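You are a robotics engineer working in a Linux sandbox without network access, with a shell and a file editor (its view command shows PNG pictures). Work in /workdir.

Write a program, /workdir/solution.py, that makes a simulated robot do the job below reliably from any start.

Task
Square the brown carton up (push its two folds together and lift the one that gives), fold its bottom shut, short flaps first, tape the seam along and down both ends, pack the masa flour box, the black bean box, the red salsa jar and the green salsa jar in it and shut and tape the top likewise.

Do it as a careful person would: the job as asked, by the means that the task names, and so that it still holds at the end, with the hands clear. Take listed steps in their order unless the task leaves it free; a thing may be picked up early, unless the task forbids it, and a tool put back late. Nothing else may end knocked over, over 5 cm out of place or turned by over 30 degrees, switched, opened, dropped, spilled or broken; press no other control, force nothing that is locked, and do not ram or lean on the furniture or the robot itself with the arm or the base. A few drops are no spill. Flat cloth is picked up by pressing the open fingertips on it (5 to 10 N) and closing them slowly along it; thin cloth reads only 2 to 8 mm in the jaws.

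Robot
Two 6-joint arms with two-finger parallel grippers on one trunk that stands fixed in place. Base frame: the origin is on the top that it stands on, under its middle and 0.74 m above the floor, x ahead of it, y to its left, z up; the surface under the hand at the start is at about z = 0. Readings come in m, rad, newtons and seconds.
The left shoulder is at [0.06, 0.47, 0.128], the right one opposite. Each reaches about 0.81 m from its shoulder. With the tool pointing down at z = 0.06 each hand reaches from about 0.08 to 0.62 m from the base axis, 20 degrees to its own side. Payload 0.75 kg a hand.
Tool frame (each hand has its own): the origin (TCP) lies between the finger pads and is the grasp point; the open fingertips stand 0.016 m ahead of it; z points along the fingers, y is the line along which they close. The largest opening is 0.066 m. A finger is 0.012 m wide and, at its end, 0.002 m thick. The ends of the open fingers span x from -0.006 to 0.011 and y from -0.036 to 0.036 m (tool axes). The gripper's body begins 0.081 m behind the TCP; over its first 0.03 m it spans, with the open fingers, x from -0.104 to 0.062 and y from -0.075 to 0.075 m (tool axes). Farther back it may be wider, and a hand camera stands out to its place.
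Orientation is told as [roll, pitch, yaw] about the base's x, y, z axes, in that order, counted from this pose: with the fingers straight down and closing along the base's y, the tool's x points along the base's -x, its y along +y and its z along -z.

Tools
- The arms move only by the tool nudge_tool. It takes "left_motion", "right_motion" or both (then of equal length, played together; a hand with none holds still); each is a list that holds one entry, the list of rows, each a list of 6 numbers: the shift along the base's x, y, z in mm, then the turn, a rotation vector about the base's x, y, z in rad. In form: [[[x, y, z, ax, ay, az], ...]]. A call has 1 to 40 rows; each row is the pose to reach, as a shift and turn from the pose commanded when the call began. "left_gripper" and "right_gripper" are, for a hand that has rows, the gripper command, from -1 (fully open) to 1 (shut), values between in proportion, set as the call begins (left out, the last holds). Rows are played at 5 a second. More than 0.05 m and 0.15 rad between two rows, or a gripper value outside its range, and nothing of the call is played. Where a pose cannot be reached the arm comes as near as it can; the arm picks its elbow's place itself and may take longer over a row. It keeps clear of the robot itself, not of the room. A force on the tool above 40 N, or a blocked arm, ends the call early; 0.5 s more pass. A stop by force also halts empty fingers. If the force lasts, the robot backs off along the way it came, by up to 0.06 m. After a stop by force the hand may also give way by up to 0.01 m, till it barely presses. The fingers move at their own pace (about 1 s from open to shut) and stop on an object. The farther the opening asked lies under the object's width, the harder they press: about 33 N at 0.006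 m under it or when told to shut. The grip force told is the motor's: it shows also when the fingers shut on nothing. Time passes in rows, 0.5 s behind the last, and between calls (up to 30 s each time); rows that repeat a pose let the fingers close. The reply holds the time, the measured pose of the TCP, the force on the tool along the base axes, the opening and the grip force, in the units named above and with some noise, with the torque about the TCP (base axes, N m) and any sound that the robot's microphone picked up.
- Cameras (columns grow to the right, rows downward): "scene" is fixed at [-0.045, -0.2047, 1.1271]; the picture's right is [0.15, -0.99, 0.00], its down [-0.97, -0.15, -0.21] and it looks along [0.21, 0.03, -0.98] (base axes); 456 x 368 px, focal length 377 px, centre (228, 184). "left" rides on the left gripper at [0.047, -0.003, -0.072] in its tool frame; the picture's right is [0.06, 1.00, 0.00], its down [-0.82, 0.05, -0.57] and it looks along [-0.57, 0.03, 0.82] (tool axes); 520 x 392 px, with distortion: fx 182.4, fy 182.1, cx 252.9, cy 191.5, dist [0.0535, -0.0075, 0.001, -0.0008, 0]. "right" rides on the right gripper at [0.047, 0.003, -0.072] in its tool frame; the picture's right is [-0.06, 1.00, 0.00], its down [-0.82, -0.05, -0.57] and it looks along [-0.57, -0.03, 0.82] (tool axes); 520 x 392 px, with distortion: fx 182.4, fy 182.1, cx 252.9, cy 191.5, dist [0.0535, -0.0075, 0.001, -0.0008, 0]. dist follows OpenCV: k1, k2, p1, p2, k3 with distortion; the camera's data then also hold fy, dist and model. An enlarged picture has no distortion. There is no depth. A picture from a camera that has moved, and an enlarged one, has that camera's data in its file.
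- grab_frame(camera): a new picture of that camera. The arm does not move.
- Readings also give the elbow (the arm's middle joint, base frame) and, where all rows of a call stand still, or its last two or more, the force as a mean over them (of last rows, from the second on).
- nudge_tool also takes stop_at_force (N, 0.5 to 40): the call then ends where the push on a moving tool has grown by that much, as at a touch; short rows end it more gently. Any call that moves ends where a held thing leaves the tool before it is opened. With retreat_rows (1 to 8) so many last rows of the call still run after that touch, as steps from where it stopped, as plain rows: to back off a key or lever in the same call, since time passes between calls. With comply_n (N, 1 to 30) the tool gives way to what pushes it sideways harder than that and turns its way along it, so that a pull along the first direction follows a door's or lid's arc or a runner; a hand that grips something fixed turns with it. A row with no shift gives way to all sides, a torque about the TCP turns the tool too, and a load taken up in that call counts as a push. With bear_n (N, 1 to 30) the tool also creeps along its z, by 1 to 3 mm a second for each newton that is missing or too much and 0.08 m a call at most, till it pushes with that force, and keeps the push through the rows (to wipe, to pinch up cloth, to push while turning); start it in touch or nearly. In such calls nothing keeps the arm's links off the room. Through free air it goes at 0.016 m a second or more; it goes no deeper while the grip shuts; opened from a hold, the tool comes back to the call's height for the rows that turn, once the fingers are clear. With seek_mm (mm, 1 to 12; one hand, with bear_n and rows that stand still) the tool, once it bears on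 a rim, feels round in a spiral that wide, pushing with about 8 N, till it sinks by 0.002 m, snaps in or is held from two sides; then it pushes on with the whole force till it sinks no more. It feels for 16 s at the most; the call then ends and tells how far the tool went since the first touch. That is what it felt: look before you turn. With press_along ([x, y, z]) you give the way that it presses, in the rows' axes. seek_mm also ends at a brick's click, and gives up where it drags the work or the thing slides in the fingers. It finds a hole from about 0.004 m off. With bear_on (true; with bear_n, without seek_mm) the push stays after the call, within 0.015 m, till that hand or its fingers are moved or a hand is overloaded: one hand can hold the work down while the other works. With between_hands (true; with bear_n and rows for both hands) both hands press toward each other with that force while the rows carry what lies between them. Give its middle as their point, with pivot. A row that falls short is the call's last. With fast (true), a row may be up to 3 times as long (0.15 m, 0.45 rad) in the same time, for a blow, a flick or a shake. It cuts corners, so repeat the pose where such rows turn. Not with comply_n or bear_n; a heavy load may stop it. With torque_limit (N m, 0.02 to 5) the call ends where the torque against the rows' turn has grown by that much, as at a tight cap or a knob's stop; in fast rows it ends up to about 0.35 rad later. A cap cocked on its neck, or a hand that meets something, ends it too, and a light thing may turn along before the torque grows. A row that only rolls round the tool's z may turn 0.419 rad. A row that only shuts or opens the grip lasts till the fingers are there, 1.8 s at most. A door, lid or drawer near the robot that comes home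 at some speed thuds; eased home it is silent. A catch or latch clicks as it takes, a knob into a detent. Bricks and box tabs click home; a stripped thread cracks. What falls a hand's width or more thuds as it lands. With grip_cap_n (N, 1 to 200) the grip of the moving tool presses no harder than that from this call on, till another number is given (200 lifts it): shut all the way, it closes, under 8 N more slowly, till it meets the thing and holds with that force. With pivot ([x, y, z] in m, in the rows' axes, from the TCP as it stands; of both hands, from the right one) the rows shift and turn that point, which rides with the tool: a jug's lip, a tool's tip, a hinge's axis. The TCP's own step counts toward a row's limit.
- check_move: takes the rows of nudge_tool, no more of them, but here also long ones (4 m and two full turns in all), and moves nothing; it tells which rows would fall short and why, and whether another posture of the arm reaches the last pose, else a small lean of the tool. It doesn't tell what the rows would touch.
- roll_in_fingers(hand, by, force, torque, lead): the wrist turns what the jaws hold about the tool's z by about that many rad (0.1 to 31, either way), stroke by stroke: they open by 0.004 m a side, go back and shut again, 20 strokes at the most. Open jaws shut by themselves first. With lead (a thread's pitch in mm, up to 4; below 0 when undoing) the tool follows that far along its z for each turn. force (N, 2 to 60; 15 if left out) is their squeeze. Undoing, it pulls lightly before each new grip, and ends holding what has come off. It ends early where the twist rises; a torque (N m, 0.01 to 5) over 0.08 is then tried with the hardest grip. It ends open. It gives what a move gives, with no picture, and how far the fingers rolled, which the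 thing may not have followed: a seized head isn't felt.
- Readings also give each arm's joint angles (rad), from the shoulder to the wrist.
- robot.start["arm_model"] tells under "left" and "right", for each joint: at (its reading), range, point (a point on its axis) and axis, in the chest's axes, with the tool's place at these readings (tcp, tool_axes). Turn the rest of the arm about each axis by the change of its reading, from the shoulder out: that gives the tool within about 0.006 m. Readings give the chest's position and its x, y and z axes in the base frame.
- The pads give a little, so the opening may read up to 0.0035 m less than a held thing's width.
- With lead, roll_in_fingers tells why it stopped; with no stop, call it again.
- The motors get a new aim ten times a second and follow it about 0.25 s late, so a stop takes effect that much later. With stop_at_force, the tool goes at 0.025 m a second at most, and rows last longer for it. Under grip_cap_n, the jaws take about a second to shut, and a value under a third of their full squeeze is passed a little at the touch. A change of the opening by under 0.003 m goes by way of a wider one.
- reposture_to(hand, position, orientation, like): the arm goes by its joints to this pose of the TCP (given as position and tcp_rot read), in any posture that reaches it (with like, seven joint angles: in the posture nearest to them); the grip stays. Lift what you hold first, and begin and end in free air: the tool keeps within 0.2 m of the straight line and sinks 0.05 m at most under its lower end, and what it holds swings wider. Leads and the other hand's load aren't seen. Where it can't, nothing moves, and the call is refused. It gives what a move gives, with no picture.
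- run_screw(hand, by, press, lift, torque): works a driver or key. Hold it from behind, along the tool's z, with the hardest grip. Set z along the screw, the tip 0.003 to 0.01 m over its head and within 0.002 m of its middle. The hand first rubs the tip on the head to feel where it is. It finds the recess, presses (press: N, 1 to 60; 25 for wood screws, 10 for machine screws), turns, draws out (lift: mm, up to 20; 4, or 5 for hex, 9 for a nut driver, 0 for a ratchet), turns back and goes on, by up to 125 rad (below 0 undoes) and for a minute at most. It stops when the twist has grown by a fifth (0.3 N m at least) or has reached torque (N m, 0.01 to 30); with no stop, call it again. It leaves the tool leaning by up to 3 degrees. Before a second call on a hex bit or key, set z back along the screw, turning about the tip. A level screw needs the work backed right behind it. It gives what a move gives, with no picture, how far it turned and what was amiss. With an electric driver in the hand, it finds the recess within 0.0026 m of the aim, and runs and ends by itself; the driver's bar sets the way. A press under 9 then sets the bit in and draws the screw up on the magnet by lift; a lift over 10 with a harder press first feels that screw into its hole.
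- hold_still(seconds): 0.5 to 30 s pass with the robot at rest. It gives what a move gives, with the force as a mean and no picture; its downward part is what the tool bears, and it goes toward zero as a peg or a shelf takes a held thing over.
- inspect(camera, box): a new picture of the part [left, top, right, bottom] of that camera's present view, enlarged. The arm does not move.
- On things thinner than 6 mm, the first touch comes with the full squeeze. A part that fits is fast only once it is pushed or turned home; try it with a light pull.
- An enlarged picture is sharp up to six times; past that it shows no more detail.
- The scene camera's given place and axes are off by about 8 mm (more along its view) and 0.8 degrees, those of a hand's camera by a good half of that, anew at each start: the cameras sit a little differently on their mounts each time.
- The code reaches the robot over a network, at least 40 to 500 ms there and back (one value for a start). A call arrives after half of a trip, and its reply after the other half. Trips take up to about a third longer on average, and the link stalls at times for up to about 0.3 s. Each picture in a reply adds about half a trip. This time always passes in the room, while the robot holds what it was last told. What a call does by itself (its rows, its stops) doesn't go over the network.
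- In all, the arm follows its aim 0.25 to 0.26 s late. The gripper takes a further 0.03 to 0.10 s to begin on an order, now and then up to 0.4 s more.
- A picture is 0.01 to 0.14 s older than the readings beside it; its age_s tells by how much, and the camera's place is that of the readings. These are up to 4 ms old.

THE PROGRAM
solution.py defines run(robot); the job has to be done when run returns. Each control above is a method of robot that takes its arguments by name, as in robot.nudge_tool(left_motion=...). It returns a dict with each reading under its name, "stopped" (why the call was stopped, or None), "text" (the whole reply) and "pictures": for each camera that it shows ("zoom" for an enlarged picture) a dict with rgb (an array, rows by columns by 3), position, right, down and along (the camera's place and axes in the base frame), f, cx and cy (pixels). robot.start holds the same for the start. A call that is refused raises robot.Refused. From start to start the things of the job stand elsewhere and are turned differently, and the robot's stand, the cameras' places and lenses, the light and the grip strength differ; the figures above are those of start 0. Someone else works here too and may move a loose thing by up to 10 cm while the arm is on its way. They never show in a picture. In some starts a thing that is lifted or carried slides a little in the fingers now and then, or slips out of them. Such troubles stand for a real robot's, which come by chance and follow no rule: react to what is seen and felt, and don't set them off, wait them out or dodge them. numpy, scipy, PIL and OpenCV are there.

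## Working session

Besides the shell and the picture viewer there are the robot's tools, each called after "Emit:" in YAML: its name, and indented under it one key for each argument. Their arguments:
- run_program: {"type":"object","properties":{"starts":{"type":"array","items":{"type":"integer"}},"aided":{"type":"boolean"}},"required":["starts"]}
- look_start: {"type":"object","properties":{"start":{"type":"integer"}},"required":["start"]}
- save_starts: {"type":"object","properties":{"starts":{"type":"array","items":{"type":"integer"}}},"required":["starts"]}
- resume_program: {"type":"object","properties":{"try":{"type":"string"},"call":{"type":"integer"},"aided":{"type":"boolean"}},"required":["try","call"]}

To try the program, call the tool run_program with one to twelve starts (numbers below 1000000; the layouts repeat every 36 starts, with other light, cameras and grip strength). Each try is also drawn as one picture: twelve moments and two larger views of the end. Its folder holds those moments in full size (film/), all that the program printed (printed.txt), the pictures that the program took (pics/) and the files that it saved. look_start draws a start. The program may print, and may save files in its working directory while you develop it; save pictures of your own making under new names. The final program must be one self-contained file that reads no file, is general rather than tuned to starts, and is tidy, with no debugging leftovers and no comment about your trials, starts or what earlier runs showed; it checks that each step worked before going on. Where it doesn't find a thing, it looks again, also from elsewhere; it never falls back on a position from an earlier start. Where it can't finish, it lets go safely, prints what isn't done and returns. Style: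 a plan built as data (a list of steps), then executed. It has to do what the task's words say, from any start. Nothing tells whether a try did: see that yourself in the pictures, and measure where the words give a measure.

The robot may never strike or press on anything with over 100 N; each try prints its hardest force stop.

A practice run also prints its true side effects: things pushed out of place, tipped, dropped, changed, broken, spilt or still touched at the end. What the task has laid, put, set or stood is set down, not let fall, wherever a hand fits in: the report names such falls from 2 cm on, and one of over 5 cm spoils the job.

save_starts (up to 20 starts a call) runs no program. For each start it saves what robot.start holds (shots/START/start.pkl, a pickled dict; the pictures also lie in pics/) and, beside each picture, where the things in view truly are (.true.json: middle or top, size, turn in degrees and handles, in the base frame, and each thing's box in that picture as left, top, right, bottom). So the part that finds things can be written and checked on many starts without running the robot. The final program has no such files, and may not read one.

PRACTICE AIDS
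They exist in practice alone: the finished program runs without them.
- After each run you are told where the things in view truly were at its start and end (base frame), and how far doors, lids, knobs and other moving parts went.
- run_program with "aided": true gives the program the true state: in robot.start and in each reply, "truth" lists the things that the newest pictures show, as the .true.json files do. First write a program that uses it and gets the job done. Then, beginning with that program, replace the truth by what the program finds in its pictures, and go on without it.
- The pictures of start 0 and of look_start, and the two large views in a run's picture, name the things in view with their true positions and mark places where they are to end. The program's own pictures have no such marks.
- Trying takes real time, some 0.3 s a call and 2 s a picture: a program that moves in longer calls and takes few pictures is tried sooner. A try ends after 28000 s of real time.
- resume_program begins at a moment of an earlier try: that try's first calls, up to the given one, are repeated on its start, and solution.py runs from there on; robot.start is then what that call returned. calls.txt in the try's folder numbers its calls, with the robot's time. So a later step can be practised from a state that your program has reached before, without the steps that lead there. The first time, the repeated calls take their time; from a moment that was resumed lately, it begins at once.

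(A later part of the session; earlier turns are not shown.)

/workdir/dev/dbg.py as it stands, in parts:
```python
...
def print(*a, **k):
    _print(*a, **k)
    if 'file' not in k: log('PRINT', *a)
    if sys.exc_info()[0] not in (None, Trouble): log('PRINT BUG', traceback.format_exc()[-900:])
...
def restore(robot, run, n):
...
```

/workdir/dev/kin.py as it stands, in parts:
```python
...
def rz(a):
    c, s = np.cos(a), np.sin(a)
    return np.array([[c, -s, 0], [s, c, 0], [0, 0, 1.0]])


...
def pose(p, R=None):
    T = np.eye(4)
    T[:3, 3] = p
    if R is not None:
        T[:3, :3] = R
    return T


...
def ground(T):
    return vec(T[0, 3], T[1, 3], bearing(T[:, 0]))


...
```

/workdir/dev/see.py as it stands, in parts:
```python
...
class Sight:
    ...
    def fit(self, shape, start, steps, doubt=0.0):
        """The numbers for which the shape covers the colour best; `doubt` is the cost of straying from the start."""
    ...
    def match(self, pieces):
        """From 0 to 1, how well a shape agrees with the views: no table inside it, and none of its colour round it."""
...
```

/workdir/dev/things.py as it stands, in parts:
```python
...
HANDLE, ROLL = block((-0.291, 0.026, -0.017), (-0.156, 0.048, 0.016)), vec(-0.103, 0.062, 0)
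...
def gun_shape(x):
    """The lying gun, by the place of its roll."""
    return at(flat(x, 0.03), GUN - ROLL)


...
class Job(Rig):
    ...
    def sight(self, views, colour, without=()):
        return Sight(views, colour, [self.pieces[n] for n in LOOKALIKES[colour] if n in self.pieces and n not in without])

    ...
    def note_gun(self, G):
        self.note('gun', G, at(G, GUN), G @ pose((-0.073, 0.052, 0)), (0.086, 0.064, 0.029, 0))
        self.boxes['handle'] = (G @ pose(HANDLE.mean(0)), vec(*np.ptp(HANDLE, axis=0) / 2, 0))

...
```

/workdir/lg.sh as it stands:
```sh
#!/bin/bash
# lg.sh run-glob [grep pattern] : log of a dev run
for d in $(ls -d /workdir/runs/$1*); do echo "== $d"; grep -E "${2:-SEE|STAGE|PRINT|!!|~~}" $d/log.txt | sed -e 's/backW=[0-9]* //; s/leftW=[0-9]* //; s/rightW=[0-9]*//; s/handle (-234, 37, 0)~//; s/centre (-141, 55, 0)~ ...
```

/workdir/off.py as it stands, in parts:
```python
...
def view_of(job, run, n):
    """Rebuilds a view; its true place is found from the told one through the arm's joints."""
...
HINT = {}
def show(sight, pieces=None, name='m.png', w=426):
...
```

```bash
cd /workdir && cat dev/dbg.py dev/space.py && cat dev/see.py
```

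```text
import sys, pickle, os, time, signal, traceback, glob
np.set_printoptions(precision=4, suppress=True, linewidth=170)


def watchdog(wall=2400, cpu=900):
    def bark(*a):
        raise SystemExit('watchdog')
    signal.signal(signal.SIGALRM, bark); signal.alarm(wall)
    signal.signal(signal.SIGPROF, bark); signal.setitimer(signal.ITIMER_PROF, cpu)
watchdog()

TRUTH, COUNT, CLOCK = {}, [0], [0.0]
LOGF = open('log.txt', 'w')
def log(*a):
    print('[%d %.0fs]' % (COUNT[0], CLOCK[0]), *a, file=LOGF, flush=True)
_print = print
def print(*a, **k):
    _print(*a, **k)
    if 'file' not in k: log('PRINT', *a)
    if sys.exc_info()[0] not in (None, Trouble): log('PRINT BUG', traceback.format_exc()[-900:])
def mm(v): return np.round(np.asarray(v) * 1000, 1).tolist()

_call = Rig.call
def _logged(self, name, **args):
    COUNT[0] += 1
    r = _call(self, name, **args)
    CLOCK[0] = r.get('clock', CLOCK[0])
    for t in r.get('truth') or []:
        TRUTH[t['name'].replace('brown carton ', '')] = dict(t, n=COUNT[0])
    odd = [l for l in r.get('text', '').split('\n') if not l.startswith(('left_', 'right_', 'chest', 'clock')) and 'joints allow' not in l and 'stops so far' not in l]
    if name in ('nudge_tool', 'reposture_to'):
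        who = [a for a in self.arms.values() if a.side + '_motion' in args or args.get('hand') == a.side]
        site = [f.name for f in traceback.extract_stack()[:-1] if f.name not in ('_logged', '_checked', 'play', 'wrapped', 'perform', 'run', '<module>')][-3:]
        log('   ', '/'.join(site), *['%s %s err %s F %s gap %.1f' % (a.side[0].upper(), np.round(a.T[:3, 3], 3).tolist(), mm(a.T[:3, 3] - a.aimed[:3, 3]), a.force.tolist(), a.gap * 1000) for a in who], *(['!!', odd] if odd and name == 'nudge_tool' else []))
    return r
Rig.call = _logged

def flatten(o):
    if isinstance(o, Arm): return ('@arm', o.side)
    if type(o).__module__ == Rig.__module__ and hasattr(o, '__dict__') and not callable(o):
        return ('@obj', type(o).__name__, {k: flatten(v) for k, v in o.__dict__.items()})
    if isinstance(o, dict): return {k: flatten(v) for k, v in o.items()}
    if isinstance(o, list): return [flatten(v) for v in o]
    return o

def inflate(o, rig):
    if isinstance(o, tuple) and o and isinstance(o[0], str):
        if o[0] == '@arm': return rig.arms[o[1]]
        if o[0] == '@obj':
            x = globals()[o[1]].__new__(globals()[o[1]]); x.__dict__.update(inflate(o[2], rig)); return x
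    if isinstance(o, dict): return {k: inflate(v, rig) for k, v in o.items()}
    if isinstance(o, list): return [inflate(v, rig) for v in o]
    return o

def save(rig, stage):
    d = dict(arms={s: a.__dict__ for s, a in rig.arms.items()}, n=COUNT[0], truth=TRUTH, stage=stage,
             rig=flatten({k: v for k, v in rig.__dict__.items() if k not in ('robot', 'arms', 'left', 'right')}))
    pickle.dump(d, open('ck%d.pkl' % COUNT[0], 'wb'))

def restore(robot, run, n):
    d = pickle.load(open(glob.glob('/workdir/runs/%s*/ck%d.pkl' % (run, n))[0], 'rb'))
    rig = Job.__new__(Job); rig.robot = robot; rig.arms = {}
    for s in SIDES:
        rig.arms[s] = Arm.__new__(Arm); rig.arms[s].__dict__.update(d['arms'][s])
    rig.left, rig.right = rig.arms['left'], rig.arms['right']
    rig.__dict__.update(inflate(d['rig'], rig)); COUNT[0] = d['n']
    TRUTH.update(d['truth'])
    for o, ks in [(rig, 'gun_seen gun_zero gun_dropped far_end_tried')] + [(a, 'holds took') for a in rig.arms.values()]:
        for k in ks.split(): o.__dict__.setdefault(k, None)
    if rig.gun_home is None: rig.gun_home = rig.places.get('gun')
    return rig, d['stage']

_play = Rig.play
def _checked(self, joints, gaps=None):
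    for a, js in joints.items():
        sp = self.space(a)
        o = self.other(a)
        worst = np.full(len(sp.names) + 1, 9.0)
        for i, q in enumerate(js):
            if o in joints: sp.other = balls(o.side, joints[o][min(i, len(joints[o]) - 1)], o.load)
            g = sp.gaps(q)
            if os.environ.get('WHO') and g[(sp.names + ['arm']).index(os.environ['WHO'])] < -0.008 if os.environ.get('WHO') in sp.names + ['arm'] else False:
                p, r = balls(a.side, q, a.load); k = os.environ['WHO']
                if k == 'arm':
                    d = np.linalg.norm(p[:, None] - sp.other[0], axis=2) - r[:, None] - sp.other[1]; _print(a.side, i, np.unravel_index(d.argmin(), d.shape), mm(d.min()))
                else:
                    T, size = self.boxes[k]; d = abs(at(inv(T), p)) - size[:3]; d = np.linalg.norm(d.clip(0), axis=1) + d.max(1).clip(None, 0) - r - size[3]; _print(a.side, i, d.argmin(), mm(d.min()), mm(p[d.argmin()]), mm(at(inv(T), p[d.argmin()])))
            worst = np.minimum(worst, g)
        bad = {n: round(w * 1000) for n, w in zip(sp.names + ['arm'], worst) if w < (0.004 if n != 'table' else -0.004) and n != 'carton'}
        jump = np.abs(np.diff([a.goal] + list(js), axis=0)).max()
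        if jump > 0.45: bad['JUMP'] = round(jump, 2)
        names = [f.name for f in traceback.extract_stack()]
        if {'pick', 'carry'} & set(names): bad = {n: w for n, w in bad.items() if w > -10 and n != 'table' and w < 0}
        if 'square_up' in names: bad.pop('table', 0)
        if {'raise_gun', 'put_gun_back'} & set(names): bad = {n: w for n, w in bad.items() if n not in ('gun', 'handle', 'table')}
        if bad.get('arm', -99) > -10: del bad['arm']
        if bad: log('   ~~', '/'.join([f.name for f in traceback.extract_stack()[:-1] if f.name not in ('wrapped', 'perform', 'run', '<module>')][-3:]), a.side, bad)
    names = {f.name for f in traceback.extract_stack()}
    if not TRACE & names or 'travel' in names:
        return _play(self, joints, gaps)
    n, heard = max(len(j) for j in joints.values()), ''
    for i in range(0, n, SPLIT[0]):
        try:
            _play(self, {a: list(j[i:i + SPLIT[0]]) or [j[-1]] for a, j in joints.items()}, gaps)
        finally:
            heard += self.heard; self.look('scene', corners(vec(0.23, 0, 0.1), 0.2))
            log('TRACE', np.round(carton_truth() * (1000, 1000, 1000, 1), 1).tolist() if 'left wall' in TRUTH else '', angles())
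    self.heard = heard
TRACE, SPLIT = set(), [999]
Rig.play = _checked

def fresh(k): return TRUTH.get(k, {}).get('n', -99) > COUNT[0] - 4
def angles():
    return ' '.join('%s=%.0f' % (k.replace(' flap', '').replace(' bottom', 'B').replace(' top', 'T').replace(' wall', 'W'), t['now']) for k, t in sorted(TRUTH.items()) if 'now' in t and fresh(k) and abs(t['now']) > 1.5)
def gun_truth():
    g = TRUTH['red tape gun']; c = np.array(g['centre']); R = rz(np.radians(g['yaw']))
    return pose(vec(c[0], c[1], 0.03) + R @ vec(0.141, -0.055, 0), R)
def carton_truth():
    g = lambda k: np.array(TRUTH[k]['centre'])
    u = g('left wall') - g('right wall')
    return vec(*((g('left wall') + g('right wall')) / 2), np.degrees(wrap(2 * bearing(u)) / 2))

_match = Sight.match
MATCH = []
def _m(self, pieces):
    v = _match(self, pieces); MATCH.append(round(float(v), 2)); return v
Sight.match = _m

def spy(name, say):
    inner = getattr(Job, name)
    def wrapped(job, *a, **k):
        del MATCH[:]; t0 = time.process_time(); out = 'raised'
        try:
            out = inner(job, *a, **k)
            return out
        finally:
            try: text = say(job, *a)
            except Exception as e: text = '(%s)' % type(e).__name__
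            log('SEE', name, out, MATCH, 'cpu %.1f' % (time.process_time() - t0), text)
    setattr(Job, name, wrapped)
def good_text(job, names):
    out = []
    for n in names:
        x = ground(job.places[n]); t = TRUTH.get(n)
        out.append('%s %s' % (n[:5], np.round(x, 3).tolist()) + (' err %s %.1f' % (mm(x[:2] - t['centre'][:2]), 0 if n in JARS else np.degrees(wrap(2 * (x[2] - rad(t['yaw']))) / 2)) if t else ''))
    return '; '.join(out)
def gun_text(job, *a):
    G = job.places['gun']; s = str(np.round(ground(G), 3).tolist())
    if 'red tape gun' in TRUTH:
        E = inv(gun_truth()) @ G; s += ' err at grip %s %.1f' % (mm(at(E, GUN_GRIP[:3, 3]) - GUN_GRIP[:3, 3]), np.degrees(bearing(E[:, 0])))
    return s
def carton_text(job, *a):
    x = ground(job.carton); s = '%s %.1f flaps %s' % (mm(x[:2]), np.degrees(x[2]), [round(v) for v in job.flaps.values()])
    if 'left wall' in TRUTH: s += ' TRUE %s %s' % (np.round(carton_truth() * (1000, 1000, 1000, 1), 1).tolist(), angles())
    return s
def blank_text(job, *a):
    s = str(np.round(job.blank, 3).tolist())
    if 'back wall' in TRUTH:
        w = TRUTH['back wall']; ax = -np.array(w['axis']); s += ' TRUE %s' % np.round(vec(*(np.array(w['centre']) + 0.075 * np.cross(Z, ax))[:2], bearing(ax)), 3).tolist()
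    return s
def grip_text(job, *a):
    H = job.gun_grip; s = 'grip %s alpha %.1f' % (mm(H[:3, 3]), np.degrees(np.arctan2(-H[2, 2], H[0, 2]))) + ' twist %.1f' % np.degrees(job.gun_seen[3] - job.gun_zero[3])
    if fresh('red tape gun'):
        g = TRUTH['red tape gun']; T = inv(job.right.T @ inv(H))
        s += ' TRUE handle (-234, 37, 0)~%s centre (-141, 55, 0)~%s' % (mm(at(T, g['handles'][0])), mm(at(T, g['centre'])))
    return s
spy('find_goods', lambda job, *a: good_text(job, [n for n in GOODS if n in job.places]))
spy('see_good', lambda job, arm, n: good_text(job, [n]))
spy('see_packed', lambda job, n, foot: n + (' true off %s tilt %s' % (mm(TRUTH[n]['centre'] - foot - GOODS[n][1][2] / 2 * Z), TRUTH[n].get('tilt')) if n in TRUTH else ''))
spy('find_gun', gun_text); spy('see_gun', gun_text); spy('see_gun_grip', grip_text)
spy('find_blank', blank_text); spy('still_there', blank_text)
spy('find_tube', lambda job, *a: '%s %s' % (np.round(job.tube, 3), angles()))
spy('see_carton', carton_text)
for _, steps, _ in PLAN:
    for i, st in enumerate(steps):
        if st[0].__name__ == 'see_carton': steps[i] = (Job.see_carton,)

_perform = perform
def dev_run(robot, resume=None, until=None, attempts=2):
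    global ATTEMPTS
    ATTEMPTS = attempts
    for t in robot.start.get('truth') or []:
        TRUTH[t['name'].replace('brown carton ', '')] = t
    job, first = restore(robot, *resume) if resume else (Job(robot), 0)
    for i, stage in list(enumerate(PLAN))[first:until]:
        what = stage.what
        if not stage.needed(job): continue
        save(job, i); log('STAGE', i, what, 'cpu %.0f' % time.process_time(), 'squeeze', job.right.squeeze)
        if not _perform(job, stage):
            print('Not done:', what, COUNT[0]); return job
    save(job, i + 1); log('END'); _print('ok', COUNT[0], CLOCK[0])
    return job


# ---- Keeping clear ----

# Balls that cover the hand (tool axes: x, y, z, radius), and boxes round the fixtures (middle; half sizes and rounding).
HULL = np.array([(3, 34, 11, 8), (3, -34, 11, 8), (3, 0, 11, 8), (0, 39, -12, 17), (0, -39, -12, 17), (-2, 40, -45, 28),
                 (-2, -40, -45, 28), (0, 56, -85, 27), (0, -56, -85, 27), (0, 0, -85, 27), (45, 0, -81, 22),
                 (-88, 0, -117, 32), (-50, 0, -115, 22), (-9, 0, -125, 35), (0, 0, -165, 36), (0, 0, -200, 42)]) / 1000
FIXTURES = {'table': (pose((0, 0, -0.5)), vec(2, 2, 0.5, 0)), 'wall': (pose((1.18, 0, 0)), vec(0.5, 2, 2, 0)),
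            'pole': (pose((0, 0, 0.6)), vec(0, 0, 0.6, 0.018)), 'pole foot': (pose((0, 0, 0)), vec(0, 0, 0.02, 0.047)),
            'left base': (pose((0.03, 0.47, 0)), vec(0.03, 0, 0.05, 0.08)),
            'right base': (pose((0.03, -0.47, 0)), vec(0.03, 0, 0.05, 0.08))}


def balls(side, q, load=None):
    """Balls that cover the forearm, the hand and what it holds."""
    T, points, _ = chain(side, q)
    hull = HULL if load is None else np.vstack([HULL, load])
    forearm = np.linspace(points[2], points[3], 6)[:-1]
    return np.vstack([at(T, hull[:, :3]), forearm]), np.r_[hull[:, 3], [0.042] * 5]


class Space:
    """The room round one arm: boxes, and the other arm as it stands."""

    def __init__(self, side, boxes, other, load=None):
        self.side, self.other, self.load, self.names = side, other, load, list(boxes)
        self.frames = np.array([inv(T) for T, _ in boxes.values()])
        self.sizes = np.array([size for _, size in boxes.values()])

    def gaps(self, q):
        """The arm's distance from each box and, last, from the other arm."""
        p, r = balls(self.side, q, self.load)
        d = abs(p @ self.frames[:, :3, :3].transpose(0, 2, 1) + self.frames[:, None, :3, 3]) - self.sizes[:, None, :3]
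        boxes = np.linalg.norm(d.clip(0), axis=2) + d.max(2).clip(None, 0) - r
        arms = np.linalg.norm(p[:, None] - self.other[0], axis=2) - r[:, None] - self.other[1]
        return np.r_[boxes.min(1) - self.sizes[:, 3], arms.min()]

    def route(self, start, goal, room=0.02):
        """Corners of a free way through joint space; near its ends it may be as tight as they are."""
        ends = [(q, self.gaps(q) - 0.002) for q in (start, goal)]

        def free(a, b):
            n = int(np.abs(b - a).max() / 0.04) + 2
            for t in (np.arange(n) * 0.618 + 0.5) % 1:
                q = a + (b - a) * t
                need = np.min([g + 0.03 * np.abs(q - e).max() for e, g in ends], 0).clip(None, room)
                if (self.gaps(q) < need).any():
                    return False
            return True

        if free(start, goal):
            return [goal]
        chance = np.random.default_rng(0)
        trees, best = [[[start]], [[goal]]], None
        for i in range(600):
            spread = 0.15 + i / 600
            q = start + (goal - start) * chance.uniform(size=6) + chance.normal(size=6) * spread - vec(0, 0.2, 0.1, 0, 0, 0)
            if margin(q) < 0.1:
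                continue
            ways = []
            for tree in trees:
                near = sorted(tree, key=lambda way: length(way + [q]) + length([way[-1], q]))[:2]
                way = next((way + [q] for way in near if free(way[-1], q)), None)
                if way:
                    tree.append(way)
                    ways.append(way)
            if len(ways) == 2:
                best = min(filter(None, (best, ways[0] + ways[1][-2::-1])), key=length)
            if best and i > 40:
                return best[1:]
        raise Trouble('the %s arm finds no free way' % self.side)


def length(way):
    return np.linalg.norm(np.diff(way, axis=0) * vec(1.5, 1.5, 1.5, 1, 1, 0.6), axis=1).sum()


def ramp(x, middle, width):
    return np.clip((x - middle) / width + 0.5, 0, 1)


# Colours, told by the logarithms of red over green (u) and of green over blue (v), counted from the table's.
COLOURS = {
    'card': lambda u, v: ramp(u + 0.5 * v, 0.145, 0.09) * ramp(u - 0.4 * v, 0.02, 0.04) * ramp(v - 0.4 * u, -0.02, 0.05),
    'yellow': lambda u, v: ramp(v, 0.36, 0.2) * ramp(0.5 * v - u, 0, 0.05) * ramp(u, -0.1, 0.06),
    'gold': lambda u, v: ramp(v, 0.22, 0.12) * ramp(0.5 * v - u, 0, 0.05) * ramp(u, -0.07, 0.06),
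    'blue': lambda u, v: ramp(-u - v, 0.48, 0.2),
    'red': lambda u, v: ramp(u - v, 0.2, 0.15) * ramp(u, 0.3, 0.1),
    'red or orange': lambda u, v: ramp(u, 0.29, 0.08),
}


def tint(rgb):
    return -np.diff(np.log(rgb + np.float32(3)), axis=-1)


def table_tint(camera):
    """The table's colour, as this camera renders it."""
    grid = np.stack(np.meshgrid(np.arange(0, 0.6, 0.01), np.arange(-0.5, 0.7, 0.01), [0]), -1).reshape(-1, 3)
    px = camera.project(grid).round().astype(int)
    px = px[((px >= 0) & (px < camera.rgb.shape[1::-1])).all(1)]
    rgb = camera.rgb[px[:, 1], px[:, 0]]
    return np.median(tint(rgb[(rgb.min(1) > 70) & (rgb.max(1) < 235)]), 0)


class View(Camera):
    """A picture with its colours set against the table's."""

    def __init__(self, pic, table):
        super().__init__(pic)
        rgb = cv2.GaussianBlur(self.rgb.astype(np.float32), (0, 0), 0.8)
        self.light, self.glare = rgb.max(2), ramp(rgb[..., 1], 244, 16)
        plain = tint(rgb[(rgb.min(2) > 50) & (self.light < 235)][::7])
        for reach in (0.06, 0.04):
            near = plain[np.linalg.norm(plain - table, axis=1) < reach]
            table = np.median(near, 0) if len(near) > 1500 else table
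        self.tint = (tint(rgb) - table + self.glare[..., None] * vec(0.06, 0.12)).astype(np.float32)

    def evidence(self, colour):
        """1 where the colour is, -1 where the table shows, and little where something else may hide either."""
        share = COLOURS[colour](*self.tint.transpose(2, 0, 1)) * ramp(self.light, 22, 12)
        off = np.linalg.norm(self.tint, axis=2)
        table = np.maximum(ramp(-off, -0.2, 0.1) * ramp(self.light, 115, 40), ramp(-off, -0.09, 0.04) * ramp(self.light, 50, 20))
        return share - (1 - share) * (0.12 + 0.88 * table * (1 - 0.7 * self.glare))

    def outline(self, pieces):
        """1 inside the picture of some convex pieces, each given by its corners."""
        mask = np.zeros(self.rgb.shape[:2], np.float32)
        ahead = ((pieces - self.T[:3, 3]) @ self.T[:3, 2]).min(1) > 0.01
        for px in (self.project(pieces[ahead]).clip(-4000, 4000) * 16).round().astype(np.int32):
            cv2.fillConvexPoly(mask, cv2.convexHull(px), 1.0, cv2.LINE_8, 4)
        return mask


class Sight:
    """The evidence for one colour in several views, to which shapes are fitted. A shape turns numbers into convex pieces."""

    def __init__(self, views, colour, lookalikes=()):
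        self.views, self.maps = views, [view.evidence(colour) for view in views]
        for view, m in zip(views, self.maps):
            for pieces in lookalikes:
                m[(cv2.dilate(view.outline(pieces), np.ones((7, 7))) > 0) & (m > -0.12)] = -0.05

    def score(self, pieces):
        return sum(float(m.ravel() @ view.outline(pieces).ravel()) for view, m in zip(self.views, self.maps))

    def fit(self, shape, start, steps, doubt=0.0):
        """The numbers for which the shape covers the colour best; `doubt` is the cost of straying from the start."""
        start, steps = np.array(start, float), np.array(steps, float)
        x, edge = np.zeros(len(start)), np.sqrt(max(self.score(shape(start)), 400))
        for size in (1.0, -0.5, 0.2):
            simplex = x + size * np.eye(len(x) + 1, len(x), -1)
            x = minimize(lambda x: edge * np.sum(doubt * x * x) - self.score(shape(start + x * steps)), x, method='Nelder-Mead',
                         options=dict(initial_simplex=simplex, xatol=0.04, fatol=1e9, maxfev=50 * len(x), adaptive=True)).x
        return start + x * steps

    def search(self, shape, height, size, turns):
        """The likeliest places (x, y, turn) on the table for a shape whose top has this height and about this width."""
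        grid = np.stack(np.meshgrid(np.arange(-0.06, 0.62, 0.005), np.arange(-0.62, 0.82, 0.005), [height]), -1)[:, :, 0]
        total = 0
        for view, m in zip(self.views, self.maps):
            px = view.project(grid).astype(np.float32)
            total = total + cv2.remap(m, px[..., 0], px[..., 1], cv2.INTER_NEAREST) * ((grid - view.T[:3, 3]) @ view.T[:3, 2] > 0.02)
        total = cv2.GaussianBlur(total.astype(np.float32), (0, 0), size / 0.02)
        found = []
        for _ in range(4):
            p = grid[np.unravel_index(total.argmax(), total.shape)]
            total[np.linalg.norm(grid - p, axis=2) < 0.7 * size] = -9
            starts = sorted((vec(p[0], p[1], turn) for turn in turns), key=lambda x: -self.score(shape(x)))
            found += [self.fit(shape, x, (size / 5, size / 5, 0.2)) for x in starts[:2] if self.score(shape(x)) > 0]
        return sorted(found, key=lambda x: -self.score(shape(x)))

    def match(self, pieces):
        """From 0 to 1, how well a shape agrees with the views: no table inside it, and none of its colour round it."""
        good = bad = area = 0
        for view, m in zip(self.views, self.maps):
            inside = view.outline(pieces)
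            width = int(0.12 * np.sqrt(inside.sum())) * 2 + 5
            rim = cv2.dilate(inside, np.ones((width, width))) - cv2.dilate(inside, np.ones((3, 3)))
            good += (m.clip(0) * inside).sum()
            bad += ((-m - 0.12).clip(0) * inside).sum() + (m.clip(0) * rim).sum()
            area = max(area, inside.sum())
        return max(0.0, 1 - bad / (good + 1)) * min(1.0, good / (0.4 * area + 50))
```

```bash
cd /workdir && ./lg.sh 079_start9 'see_gun|find_gun|STAGE|PRINT|!!' 170 | tail -32; ls runs/079_start9*/pics | tail -30 | tr '\n' ' '; cat off.py
```

```text
[169 346s] carton_views/watch/travel R [-0.004,-0.368,0.481] err [-225.2,-224.6,-108.3] F [0.0,1.8,-3.8] gap 66.2 !! ["right hand out of reach,approached as far as the ar
[181 376s] STAGE 6 shut the bottom cpu 28 squeeze 0.1
[228 499s] STAGE 7 tape the bottom cpu 35 squeeze 0.0
[231 507s] SEE see_gun False [0.76,0.62] cpu 0.2 [0.246,-0.463,-1.518] err at grip [8.5,-15.9,0.0] 10.0
[236 518s] SEE find_gun True [0.9,0.75] cpu 0.2 [0.234,-0.452,-1.674] err at grip [1.8,-0.9,0.0] 1.1
[239 522s] SEE see_gun False [0.7,0.6] cpu 0.1 [0.234,-0.452,-1.674] err at grip [1.8,-0.9,0.0] 1.1
[244 534s] SEE find_gun True [0.9,0.77] cpu 0.1 [0.235,-0.452,-1.668] err at grip [2.0,-1.3,0.0] 1.5
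[247 538s] SEE see_gun False [0.69,0.6] cpu 0.1 [0.235,-0.452,-1.668] err at grip [2.0,-1.3,0.0] 1.5
[252 549s] SEE find_gun True [0.9,0.75] cpu 0.1 [0.236,-0.453,-1.665] err at grip [2.7,-0.9,0.0] 1.6
[255 554s] SEE see_gun False [0.7,0.6] cpu 0.1 [0.236,-0.453,-1.665] err at grip [2.7,-0.9,0.0] 1.6
[260 565s] SEE find_gun True [0.9,0.75] cpu 0.3 [0.234,-0.452,-1.676] err at grip [1.9,-0.4,0.0] 1.0
[260 565s] PRINT Could not tape the bottom: the tape gun is not where it was.
[284 608s] SEE see_gun False [0.71,0.65] cpu 0.3 [0.234,-0.452,-1.676] err at grip [1.9,-0.4,0.0] 1.0
[289 620s] SEE find_gun True [0.9,0.75] cpu 0.3 [0.235,-0.453,-1.667] err at grip [2.4,-1.9,0.0] 1.5
[292 624s] SEE see_gun False [0.71,0.64] cpu 0.1 [0.235,-0.453,-1.667] err at grip [2.4,-1.9,0.0] 1.5
[297 635s] SEE find_gun True [0.9,0.78] cpu 0.4 [0.233,-0.452,-1.68] err at grip [1.7,-0.8,0.0] 0.8
[300 640s] SEE see_gun False [0.71,0.65] cpu 0.1 [0.233,-0.452,-1.68] err at grip [1.7,-0.8,0.0] 0.8
[305 651s] SEE find_gun True [0.9,0.76] cpu 0.1 [0.235,-0.453,-1.673] err at grip [2.8,-0.4,0.0] 1.1
[308 656s] SEE see_gun False [0.7,0.64] cpu 0.2 [0.235,-0.453,-1.673] err at grip [2.8,-0.4,0.0] 1.1
[313 667s] SEE find_gun True [0.9,0.76] cpu 0.1 [0.235,-0.452,-1.668] err at grip [1.9,-1.2,0.0] 1.4
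[313 667s] PRINT Could not tape the bottom: the tape gun is not where it was.
[338 711s] SEE see_gun False [0.7,0.66] cpu 0.2 [0.235,-0.452,-1.668] err at grip [1.9,-1.2,0.0] 1.4
[343 722s] SEE find_gun True [0.9,0.78] cpu 0.4 [0.235,-0.453,-1.671] err at grip [2.3,-0.8,0.0] 1.3
[346 726s] SEE see_gun False [0.7,0.68] cpu 0.2 [0.235,-0.453,-1.671] err at grip [2.3,-0.8,0.0] 1.3
[351 738s] SEE find_gun True [0.9,0.78] cpu 0.4 [0.234,-0.452,-1.679] err at grip [2.1,-0.1,0.0] 0.8
[354 742s] SEE see_gun False [0.71,0.67] cpu 0.2 [0.234,-0.452,-1.679] err at grip [2.1,-0.1,0.0] 0.8
[359 754s] SEE find_gun True [0.9,0.77] cpu 0.3 [0.235,-0.453,-1.667] err at grip [2.4,-1.1,0.0] 1.5
[362 758s] SEE see_gun False [0.7,0.65] cpu 0.2 [0.235,-0.453,-1.667] err at grip [2.4,-1.1,0.0] 1.5
[367 770s] SEE find_gun True [0.9,0.78] cpu 0.5 [0.235,-0.452,-1.672] err at grip [1.9,-0.6,0.0] 1.2
[367 770s] PRINT Could not tape the bottom: the tape gun is not where it was.
[374 780s] PRINT While backing off: the left arm cannot reach [ 0.175 -0.021 0.264].
[376 786s] PRINT Not done: tape the bottom 376
386_zoom.json 386_zoom.png 388_zoom.json 388_zoom.png 390_zoom.json 390_zoom.png 393_zoom.json 393_zoom.png 394_zoom.json 394_zoom.png 396_zoom.json 396_zoom.png 398_zoom.json 398_zoom.png 402_zoom.json 402_zoom.png 403_zoom.json 403_zoom.png 405_zoom.json 405_zoom.png 407_zoom.json 407_zoom.png 410_zoom.json 410_zoom.png 411_zoom.json 411_zoom.png 413_zoom.json 413_zoom.png 415_zoom.json 415_zoom.png """Offline: restore a checkpoint and rebuild views from a run's pictures."""
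import os, glob, json, pickle
os.makedirs('/workdir/tmp/off', exist_ok=True); os.chdir('/workdir/tmp/off')
_src = ''.join(open('/workdir/dev/' + f).read() for f in open('/workdir/dev/parts.txt').read().split() + ['dbg.py'])
open('/workdir/tmp/off_src', 'w').write(_src)
exec(compile(_src, '/workdir/tmp/off_src', 'exec'))
signal.alarm(0); signal.setitimer(signal.ITIMER_PROF, 0); LOGF = __import__("sys").stdout; print = _print
def pic(run, n):
    f = glob.glob('/workdir/runs/%s*/pics/%03d_zoom.png' % (run, n))[0]
    d = json.load(open(f[:-3] + 'json')); d['rgb'] = cv2.imread(f)[..., ::-1].copy(); return d
def view_of(job, run, n):
    """Rebuilds a view; its true place is found from the told one through the arm's joints."""
    d = pic(run, n); told = Camera(d).told
    if told[2, 3] > 0.9:
        v = View(d, job.tints['scene']); v.T = job.scene.T; v.name = 'scene'; return v
    best = None
    for side in SIDES:
        a = job.arms[side]
        for q in postures(side, told @ inv(job.mounts[side])):
            c = length([q, REST[side]]) + 3 * np.linalg.norm(told[:3, 3] - SHOULDER[side]) + (0 if HINT.get(n, side) == side else 99)
            if best is None or c < best[0]: best = (c, side, q)
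    _, side, q = best; a = job.arms[side]
    v = View(d, job.tints[side]); v.T = fk(side, q + a.offset) @ job.mounts[side] @ a.lens; v.name = side; return v
HINT = {}
def show(sight, pieces=None, name='m.png', w=426):
    ims = []
    for v, m in zip(sight.views, sight.maps):
        im = v.rgb[..., ::-1].copy(); e = np.dstack([(m.clip(-1, 0) * -255), m.clip(0) * 255, m * 0]).astype(np.uint8)
        if pieces is not None:
            c = cv2.findContours(v.outline(pieces).astype(np.uint8), cv2.RETR_LIST, cv2.CHAIN_APPROX_NONE)[0]
            for x in (im, e): cv2.drawContours(x, c, -1, (0, 0, 255), 1)
        ims.append(np.vstack([cv2.resize(x, (w, int(w * 0.78)), interpolation=cv2.INTER_AREA) for x in (im, e)]))
    cv2.imwrite('/workdir/tmp/' + name, np.hstack(ims))
```

```bash
cd /workdir && ./lg.sh 079_start12 'STAGE|PRINT|!!' 230 | head -60
```

```text
== /workdir/runs/079_start12
[0 0s] STAGE 0 calibrate the arms and cameras cpu 0 squeeze 0.1
[40 61s] STAGE 1 find the things cpu 18 squeeze 0.1
[49 86s] STAGE 2 clear the table cpu 20 squeeze 0.1
[99 163s] STAGE 3 square the carton up cpu 22 squeeze 0.0
[150 251s] square_up/move L [0.22,0.333,0.03] err [0.5,-29.7,-4.3] F [1.4,-2.7,-3.7] gap 12.7 !! ["left hand out of reach,approached as far as the arm can: row 4 (row 4: the arm would meet the robot's body; short by 0.005 m and 0.
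[150 251s] PRINT Could not square the carton up: a move ended early (out of reach).
[275 452s] STAGE 4 stand the carton on its top cpu 37 squeeze 0.1
[289 485s] STAGE 5 crease the short bottom flaps cpu 39 squeeze 0.1
[300 513s] STAGE 6 shut the bottom cpu 40 squeeze 0.0
[346 621s] STAGE 7 tape the bottom cpu 47 squeeze 0.0
[365 653s] tape_far_end/dab/move R [0.406,0.068,0.304] err [-0.5,-0.1,-2.5] F [-12.8,-10.9,-6.1] gap 21.7 !! ['heard: rip']
[366 656s] tape_far_end/dab/move R [0.408,0.067,0.317] err [1.3,-1.0,-2.9] F [-12.1,-10.5,-6.5] gap 21.7 !! ['heard: rip']
[367 658s] tape_far_end/dab/move R [0.408,0.067,0.335] err [1.1,-0.9,-2.2] F [-10.2,-8.4,-6.3] gap 21.7 !! ['heard: rip']
[372 664s] lay/dab/move R [0.337,0.071,0.381] err [-2.1,-0.5,1.7] F [2.8,2.1,-7.8] gap 21.7 !! ['heard: rip']
[373 666s] lay/dab/move R [0.328,0.066,0.38] err [-1.5,-1.2,1.6] F [2.0,1.1,-7.7] gap 21.7 !! ['heard: rip']
[374 668s] lay/dab/move R [0.319,0.062,0.379] err [-0.7,-1.1,2.3] F [2.5,0.6,-7.0] gap 21.7 !! ['heard: rip']
[375 670s] lay/dab/move R [0.309,0.057,0.378] err [-1.7,-1.3,2.2] F [0.8,1.2,-8.5] gap 21.7 !! ['heard: rip']
[376 671s] lay/dab/move R [0.297,0.053,0.375] err [-2.8,-1.1,1.7] F [1.3,1.4,-9.5] gap 21.7 !! ['heard: rip']
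[380 678s] lay/dab/move R [0.275,0.043,0.376] err [-1.9,-0.9,1.1] F [1.8,1.7,-8.6] gap 21.7 !! ['heard: rip']
[381 680s] lay/dab/move R [0.245,0.03,0.38] err [-1.5,-1.0,2.2] F [1.6,0.9,-9.2] gap 21.7 !! ['heard: rip']
[382 682s] lay/dab/move R [0.215,0.017,0.382] err [-1.2,-0.7,2.3] F [1.8,1.3,-8.5] gap 21.7 !! ['heard: rip']
[383 684s] lay/dab/move R [0.183,0.003,0.38] err [-1.8,-1.7,-0.1] F [0.6,0.9,-9.2] gap 21.7 !! ['heard: rip']
[384 687s] lay/dab/move R [0.152,-0.012,0.377] err [-2.3,-3.1,-1.3] F [1.4,0.2,-8.8] gap 21.7 !! ['heard: rip']
[385 689s] lay/dab/move R [0.122,-0.025,0.375] err [-1.5,-2.4,-0.7] F [-0.2,1.2,-9.9] gap 21.7 !! ['heard: rip']
[386 691s] lay/dab/move R [0.091,-0.038,0.37] err [-2.2,-1.8,-1.4] F [-0.7,1.5,-8.1] gap 21.7 !! ['heard: rip']
[391 708s] lay/dab/move R [-0.046,-0.11,0.186] err [1.0,-3.1,-2.0] F [2.1,6.7,-8.4] gap 21.7 !! ['heard: rip']
[392 710s] lay/dab/move R [-0.044,-0.109,0.176] err [2.1,-2.4,-1.2] F [2.4,6.9,-10.0] gap 21.7 !! ['heard: rip']
[393 713s] lay/dab/move R [-0.045,-0.11,0.167] err [0.3,-3.6,-1.3] F [-0.1,5.9,-10.1] gap 21.7 !! ['heard: rip']
[395 720s] tape_near_end/guide/move R [0.121,-0.156,0.353] err [-2.2,-2.0,-2.0] F [0.5,3.1,-7.7] gap 21.7 !! ['heard: snap']
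[402 729s] STAGE 8 put the tape gun back cpu 51 squeeze 32.9
[410 742s] STAGE 9 bring an end without tape to the front cpu 51 squeeze 0.1
[415 749s] STAGE 12 turn the carton over cpu 52 squeeze 0.1
[431 785s] STAGE 13 open the top cpu 54 squeeze 0.1
[461 848s] STAGE 14 pack the masa flour box cpu 57 squeeze 0.0
[475 876s] STAGE 15 pack the black bean box cpu 58 squeeze 0.0
[490 903s] STAGE 16 pack the red salsa jar cpu 58 squeeze 0.1
[505 929s] STAGE 17 pack the green salsa jar cpu 58 squeeze 0.1
[522 955s] STAGE 18 shut the top cpu 59 squeeze 0.1
[530 970s] turn_by_walls/travel_both/travel R [0.09,-0.089,0.425] err [-10.2,-49.9,333.6] F [-0.2,0.7,5.0] gap 0.1 !! ['right hand out of reach,approached as far as the arm can: row 12 (row 12: joint 2 at its end (1 is at the shou
[550 1025s] fold_short_flaps/move R [0.143,-0.054,0.125] err [21.8,7.8,-66.9] F [0.4,-0.4,-4.0] gap 66.0 !! ['right hand out of reach,approached as far as the arm can: row 2 (row 2: the arm would meet the other arm; short by 0.014
[550 1025s] PRINT Could not shut the top: a move ended early (out of reach).
[551 1025s] PRINT While backing off: reposture_to was refused (it found no way there; nothing moved).
[552 1025s] PRINT While backing off: reposture_to was refused (it found no way there; nothing moved).
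[553 1025s] PRINT While backing off: reposture_to was refused (it found no way there; nothing moved).
[554 1025s] PRINT While backing off: reposture_to was refused (it found no way there; nothing moved).
[557 1025s] PRINT While backing off: reposture_to was refused (it found no way there; nothing moved).
[560 1025s] PRINT Could not shut the top: reposture_to was refused (it found no way there; nothing moved).
[561 1025s] PRINT While backing off: reposture_to was refused (it found no way there; nothing moved).
[562 1025s] PRINT While backing off: reposture_to was refused (it found no way there; nothing moved).
[563 1025s] PRINT While backing off: reposture_to was refused (it found no way there; nothing moved).
[564 1025s] PRINT While backing off: reposture_to was refused (it found no way there; nothing moved).
[567 1025s] PRINT While backing off: reposture_to was refused (it found no way there; nothing moved).
[570 1025s] PRINT Could not shut the top: reposture_to was refused (it found no way there; nothing moved).
[571 1025s] PRINT While backing off: reposture_to was refused (it found no way there; nothing moved).
[572 1025s] PRINT While backing off: reposture_to was refused (it found no way there; nothing moved).
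[573 1025s] PRINT While backing off: reposture_to was refused (it found no way there; nothing moved).
[574 1025s] PRINT While backing off: reposture_to was refused (it found no way there; nothing moved).
[577 1025s] PRINT While backing off: reposture_to was refused (it found no way there; nothing moved).
[577 1025s] PRINT Not done: shut the top 577
```

```bash
cd /workdir && grep -E '^\[(150|530|54[0-9]|550) ' runs/079_start12*/log.txt | cut -c1-420; grep -E '^\[169 ' runs/079_start9*/log.txt | cut -c1-500; ls runs/079_start9*/pics | awk -F_ '{print $1}' | sort -u | tr '\n' ' ' | cut -c1-900; sed -n 228,233p runs/079_start9*/calls.txt | cut -c1-200
```

```text
[150 251s]     dev_run/square_up/move L [0.22, 0.333, 0.03] err [0.5, -29.7, -4.3] F [1.4, -2.7, -3.7] gap 12.7 !! ["left hand out of reach, approached as far as the arm can: row 4 (row 4: the arm would meet the robot's body; short by 0.005 m and 0.0 rad)"]
[150 251s] PRINT Could not square the carton up: a move ended early (out of reach).
[530 970s]     turn_by_walls/travel_both/travel R [0.09, -0.089, 0.425] err [-10.2, -49.9, 333.6] F [-0.2, 0.7, 5.0] gap 0.1 !! ['right hand out of reach, approached as far as the arm can: row 12 (row 12: joint 2 at its end (1 is at the shoulder); short by 0.011 m and 0.017 rad)']
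[540 1003s]     carton_views/watch/travel R [0.173, -0.15, 0.314] err [0.9, -0.2, -0.8] F [-2.7, -3.5, -3.9] gap 66.1
[541 1009s]     carton_views/watch/travel L [0.172, 0.174, 0.313] err [0.6, -1.8, -0.1] F [2.1, 0.2, 3.0] gap 65.6
[544 1009s] SEE see_carton None [0.94] cpu 1.6 [231.7, 16.5] 20.4 flaps [-17, -12, -42, -39] TRUE [230.5, 15.0, 52.0, 19.7] backB=90 backT=-42 backW=93 frontB=90 frontT=-40 leftB=90 leftT=-16 leftW=87 rightT=-17 rightW=87
[545 1012s]     fold_short_flaps/travel_both/travel R [0.068, -0.067, 0.204] err [-2.0, 0.3, 1.6] F [-0.3, -8.0, -3.2] gap 66.1
[546 1014s]     fold_short_flaps/travel_both/travel L [0.335, 0.066, 0.2] err [2.1, 0.3, -0.2] F [-6.1, 8.0, -4.3] gap 65.6
[547 1015s]     dev_run/fold_short_flaps/settle L [0.332, 0.065, 0.2] err [-0.9, -0.5, -0.0] F [6.1, -8.3, 1.5] gap 65.6 R [0.071, -0.067, 0.202] err [0.3, 0.6, 0.3] F [-0.1, 9.1, 1.9] gap 66.1
[548 1017s]     dev_run/fold_short_flaps/move_both L [0.332, 0.065, 0.159] err [-0.8, -0.5, -0.6] F [1.3, -1.6, 3.1] gap 65.6 R [0.073, -0.066, 0.156] err [-0.3, 0.2, -0.2] F [-1.2, 0.5, 4.5] gap 65.9
[549 1024s]     dev_run/fold_short_flaps/move_both L [0.225, 0.038, 0.104] err [0.1, -0.8, 1.9] F [2.0, -2.1, 5.4] gap 65.8 R [0.145, -0.051, 0.11] err [-1.2, 0.8, 5.3] F [-1.2, 1.6, 12.3] gap 65.4
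[550 1025s]     dev_run/fold_short_flaps/move R [0.143, -0.054, 0.125] err [21.8, 7.8, -66.9] F [0.4, -0.4, -4.0] gap 66.0 !! ['right hand out of reach, approached as far as the arm can: row 2 (row 2: the arm would meet the other arm; short by 0.014 m and 0.0 rad)']
[550 1025s] PRINT Could not shut the top: a move ended early (out of reach).
[169 346s]     carton_views/watch/travel R [-0.004, -0.368, 0.481] err [-225.2, -224.6, -108.3] F [0.0, 1.8, -3.8] gap 66.2 !! ["right hand out of reach, approached as far as the arm can: row 14 (row 14: the arm can't take that pose from this posture; short by 0.004 m and 0.017 rad)"]
000 006 008 011 014 016 019 022 024 028 030 033 036 041 046 048 051 055 057 062 066 078 081 094 097 110 112 125 126 130 131 137 139 140 148 149 151 154 155 163 164 165 180 181 182 189 190 191 211 212 213 221 222 223 237 238 239 261 262 263 268 269 272 273 275 277 280 281 283 285 289 290 292 294 297 298 300 302 317 318 319 325 326 328 329 331 333 336 337 339 342 345 346 348 350 353 354 356 358 373 374 375 382 383 385 386 388 390 393 394 396 398 402 403 405 407 410 411 413 415 
228 500.1 s inspect
229 507.0 s nudge_tool
230 507.4 s inspect
231 508.0 s inspect
232 512.5 s nudge_tool
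233 512.9 s inspect
```

```bash
cd /workdir && cat dev/kin.py | sed -n 1,185p
```

```text
"""Makes up a flat carton, tapes its bottom, packs four goods in it, and shuts and tapes its top.

Lengths are in metres and poses are 4 x 4 matrices in the base frame. PLAN, at the end, lists the steps.
"""
from collections import namedtuple

import cv2
import numpy as np
from scipy.ndimage import map_coordinates
from scipy.optimize import least_squares, minimize
from scipy.spatial.transform import Rotation as Rot


class Trouble(Exception):
    """A step did not work."""


# ---- Geometry ----

DOWN = np.diag([-1.0, 1.0, -1.0])
X, Y, Z = np.eye(3)
SIDES = ('left', 'right')
rad = np.radians


def vec(*a):
    return np.array(a, float)


def unit(v):
    v = np.asarray(v, float)
    return v / np.linalg.norm(v)


def rot(axis, angle):
    return Rot.from_rotvec(np.asarray(axis, float) * angle).as_matrix()


def rz(a):
    c, s = np.cos(a), np.sin(a)
    return np.array([[c, -s, 0], [s, c, 0], [0, 0, 1.0]])


def ry(a):
    c, s = np.cos(a), np.sin(a)
    return np.array([[c, 0, s], [0, 1.0, 0], [-s, 0, c]])


def rotvec(R):
    return Rot.from_matrix(R).as_rotvec()


def pose(p, R=None):
    T = np.eye(4)
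    T[:3, 3] = p
    if R is not None:
        T[:3, :3] = R
    return T


def inv(T):
    return pose(-T[:3, :3].T @ T[:3, 3], T[:3, :3].T)


def at(T, p):
    return np.asarray(p, float) @ T[:3, :3].T + T[:3, 3]


def shift(T, by):
    return pose(T[:3, 3] + by, T[:3, :3])


def heading(angle):
    return vec(np.cos(angle), np.sin(angle), 0)


def bearing(d):
    return np.arctan2(d[1], d[0])


def flat(x, z=0.0):
    """The pose of a thing that stands at (x, y, turn)."""
    return pose((x[0], x[1], z), rz(x[2]))


def ground(T):
    return vec(T[0, 3], T[1, 3], bearing(T[:, 0]))


def twist(x):
    return pose(x[:3], Rot.from_rotvec(x[3:6]).as_matrix())


def corners(middle, half):
    return np.asarray(middle) + np.array([[i, j, k] for i in (-1, 1) for j in (-1, 1) for k in (-1, 1)]) * half


def block(low, high):
    return corners(np.add(low, high) / 2, np.subtract(high, low) / 2)


def disc(x, y, radius, low, high):
    return np.array([radius * heading(a) + (x, y, z) for a in np.arange(16) * np.pi / 8 for z in (low, high)])


def aim(z, back):
    """Tool axes with the fingers along z and the hand camera on the side of `back`."""
    z = unit(z)
    x = unit(np.asarray(back, float) - z * np.dot(back, z))
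    return np.column_stack([x, np.cross(z, x), z])


def blend(A, B, t):
    R = Rot.from_rotvec(rotvec(B[:3, :3] @ A[:3, :3].T) * t).as_matrix() @ A[:3, :3]
    return pose(A[:3, 3] + (B[:3, 3] - A[:3, 3]) * t, R)


def apart(A, B):
    return np.linalg.norm(A[:3, 3] - B[:3, 3]), np.linalg.norm(rotvec(A[:3, :3] @ B[:3, :3].T))


# ---- The arms' joints ----

SHOULDER = {'left': vec(0.06, 0.47, 0.128), 'right': vec(0.06, -0.47, 0.128)}
SIGN = {'left': vec(-1, 1, 1, -1, 1, -1), 'right': vec(1, 1, 1, 1, 1, 1)}
UPPER, FORE, HAND = vec(0.0596, 0, 0.3), 0.3, 0.1998
LOW = vec(-3.054, -1.815, 0.3, -3.054, -1.832, -3.054)
HIGH = vec(3.054, 1.221, 3.106, 3.054, 2.199, 3.054)


def chain(side, q):
    """Tool pose, joint points and joint axes; q is counted as for the right arm."""
    R0 = rz(q[0])
    R1 = R0 @ ry(q[1])
    R2 = R1 @ ry(q[2])
    R3 = R2 @ rz(q[3])
    R4 = R3 @ ry(q[4])
    s = SHOULDER[side]
    e = s + R1 @ UPPER
    w = e + R2[:, 2] * FORE
    T = pose(w + R4[:, 2] * HAND, R4 @ rz(q[5]))
    return T, np.array([s, s, e, w, w, w]), np.array([Z, R0[:, 1], R0[:, 1], R2[:, 2], R3[:, 1], R4[:, 2]])


def fk(side, q):
    return chain(side, q)[0]


def wrap(a):
    return (a + np.pi) % (2 * np.pi) - np.pi


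def ik(side, T, near=None):
    """Joint angles for a tool pose, in the posture nearest to `near`; None if out of reach."""
    w = T[:3, 3] - T[:3, 2] * HAND - SHOULDER[side]
    upper, lead = np.linalg.norm(UPPER), np.arctan2(UPPER[0], UPPER[2])
    r, d = np.hypot(w[0], w[1]), np.linalg.norm(w)
    c = (d * d - upper ** 2 - FORE ** 2) / (2 * upper * FORE)
    if abs(c) > 1:
        return None
    bend = np.arccos(c)
    q0 = bearing(w)
    q1 = np.arctan2(r, w[2]) - np.arctan2(FORE * np.sin(bend), upper + FORE * c) - lead
    q2 = bend + lead
    M = (rz(q0) @ ry(q1 + q2)).T @ T[:3, :3]
    q3, q4, q5 = np.arctan2(M[1, 2], M[0, 2]), np.arccos(np.clip(M[2, 2], -1, 1)), np.arctan2(M[2, 1], -M[2, 0])
    both = [vec(q0, q1, q2, q3, q4, q5), vec(q0, q1, q2, wrap(q3 + np.pi), -q4, wrap(q5 + np.pi))]
    if near is None:
        return min(both, key=lambda q: abs(q[3]))
    for q in both:
        q[[3, 5]] = near[[3, 5]] + wrap(q[[3, 5]] - near[[3, 5]])
    return min(both, key=lambda q: np.abs(q - near).sum())


def postures(side, T):
    """All joint angles within the limits for a tool pose."""
    q = ik(side, T)
    if q is None:
        return []
    flipped = vec(*q[:3], wrap(q[3] + np.pi), -q[4], wrap(q[5] + np.pi))
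    return [p for p in (q, flipped) if margin(p) > 0]


def margin(q):
    return -1.0 if q is None else min((q - LOW).min(), (HIGH - q).min())
```

```bash
cd /workdir && cat > tmp/a.py <<'E'
exec(open('/workdir/off.py').read())
job,_ = restore(None,'079_start9',228)
HINT.update({272:'right'})
vs=[view_of(job,'079_start9',n) for n in (272,273,268,269)]
print([v.name for v in vs])
G=pose((0.234,-0.452,0.03),rz(-1.674)); job.note_gun(G)
s=job.sight(vs[:2],'red or orange')
x=s.fit(gun_shape, ground(G@pose(ROLL)),(0.01,0.01,0.08))
print(x, ground(G@pose(ROLL)), s.match(gun_shape(x)), s.match(gun_shape(x)[:1]))
show(job.sight(vs,'red or orange'), gun_shape(x), w=400)
E
python3 tmp/a.py
```

```text
['right', 'scene', 'scene', 'right']
[ 0.302  -0.3652 -1.7065] [ 0.3063 -0.3559 -1.674 ] 0.7624756 0.630412
```

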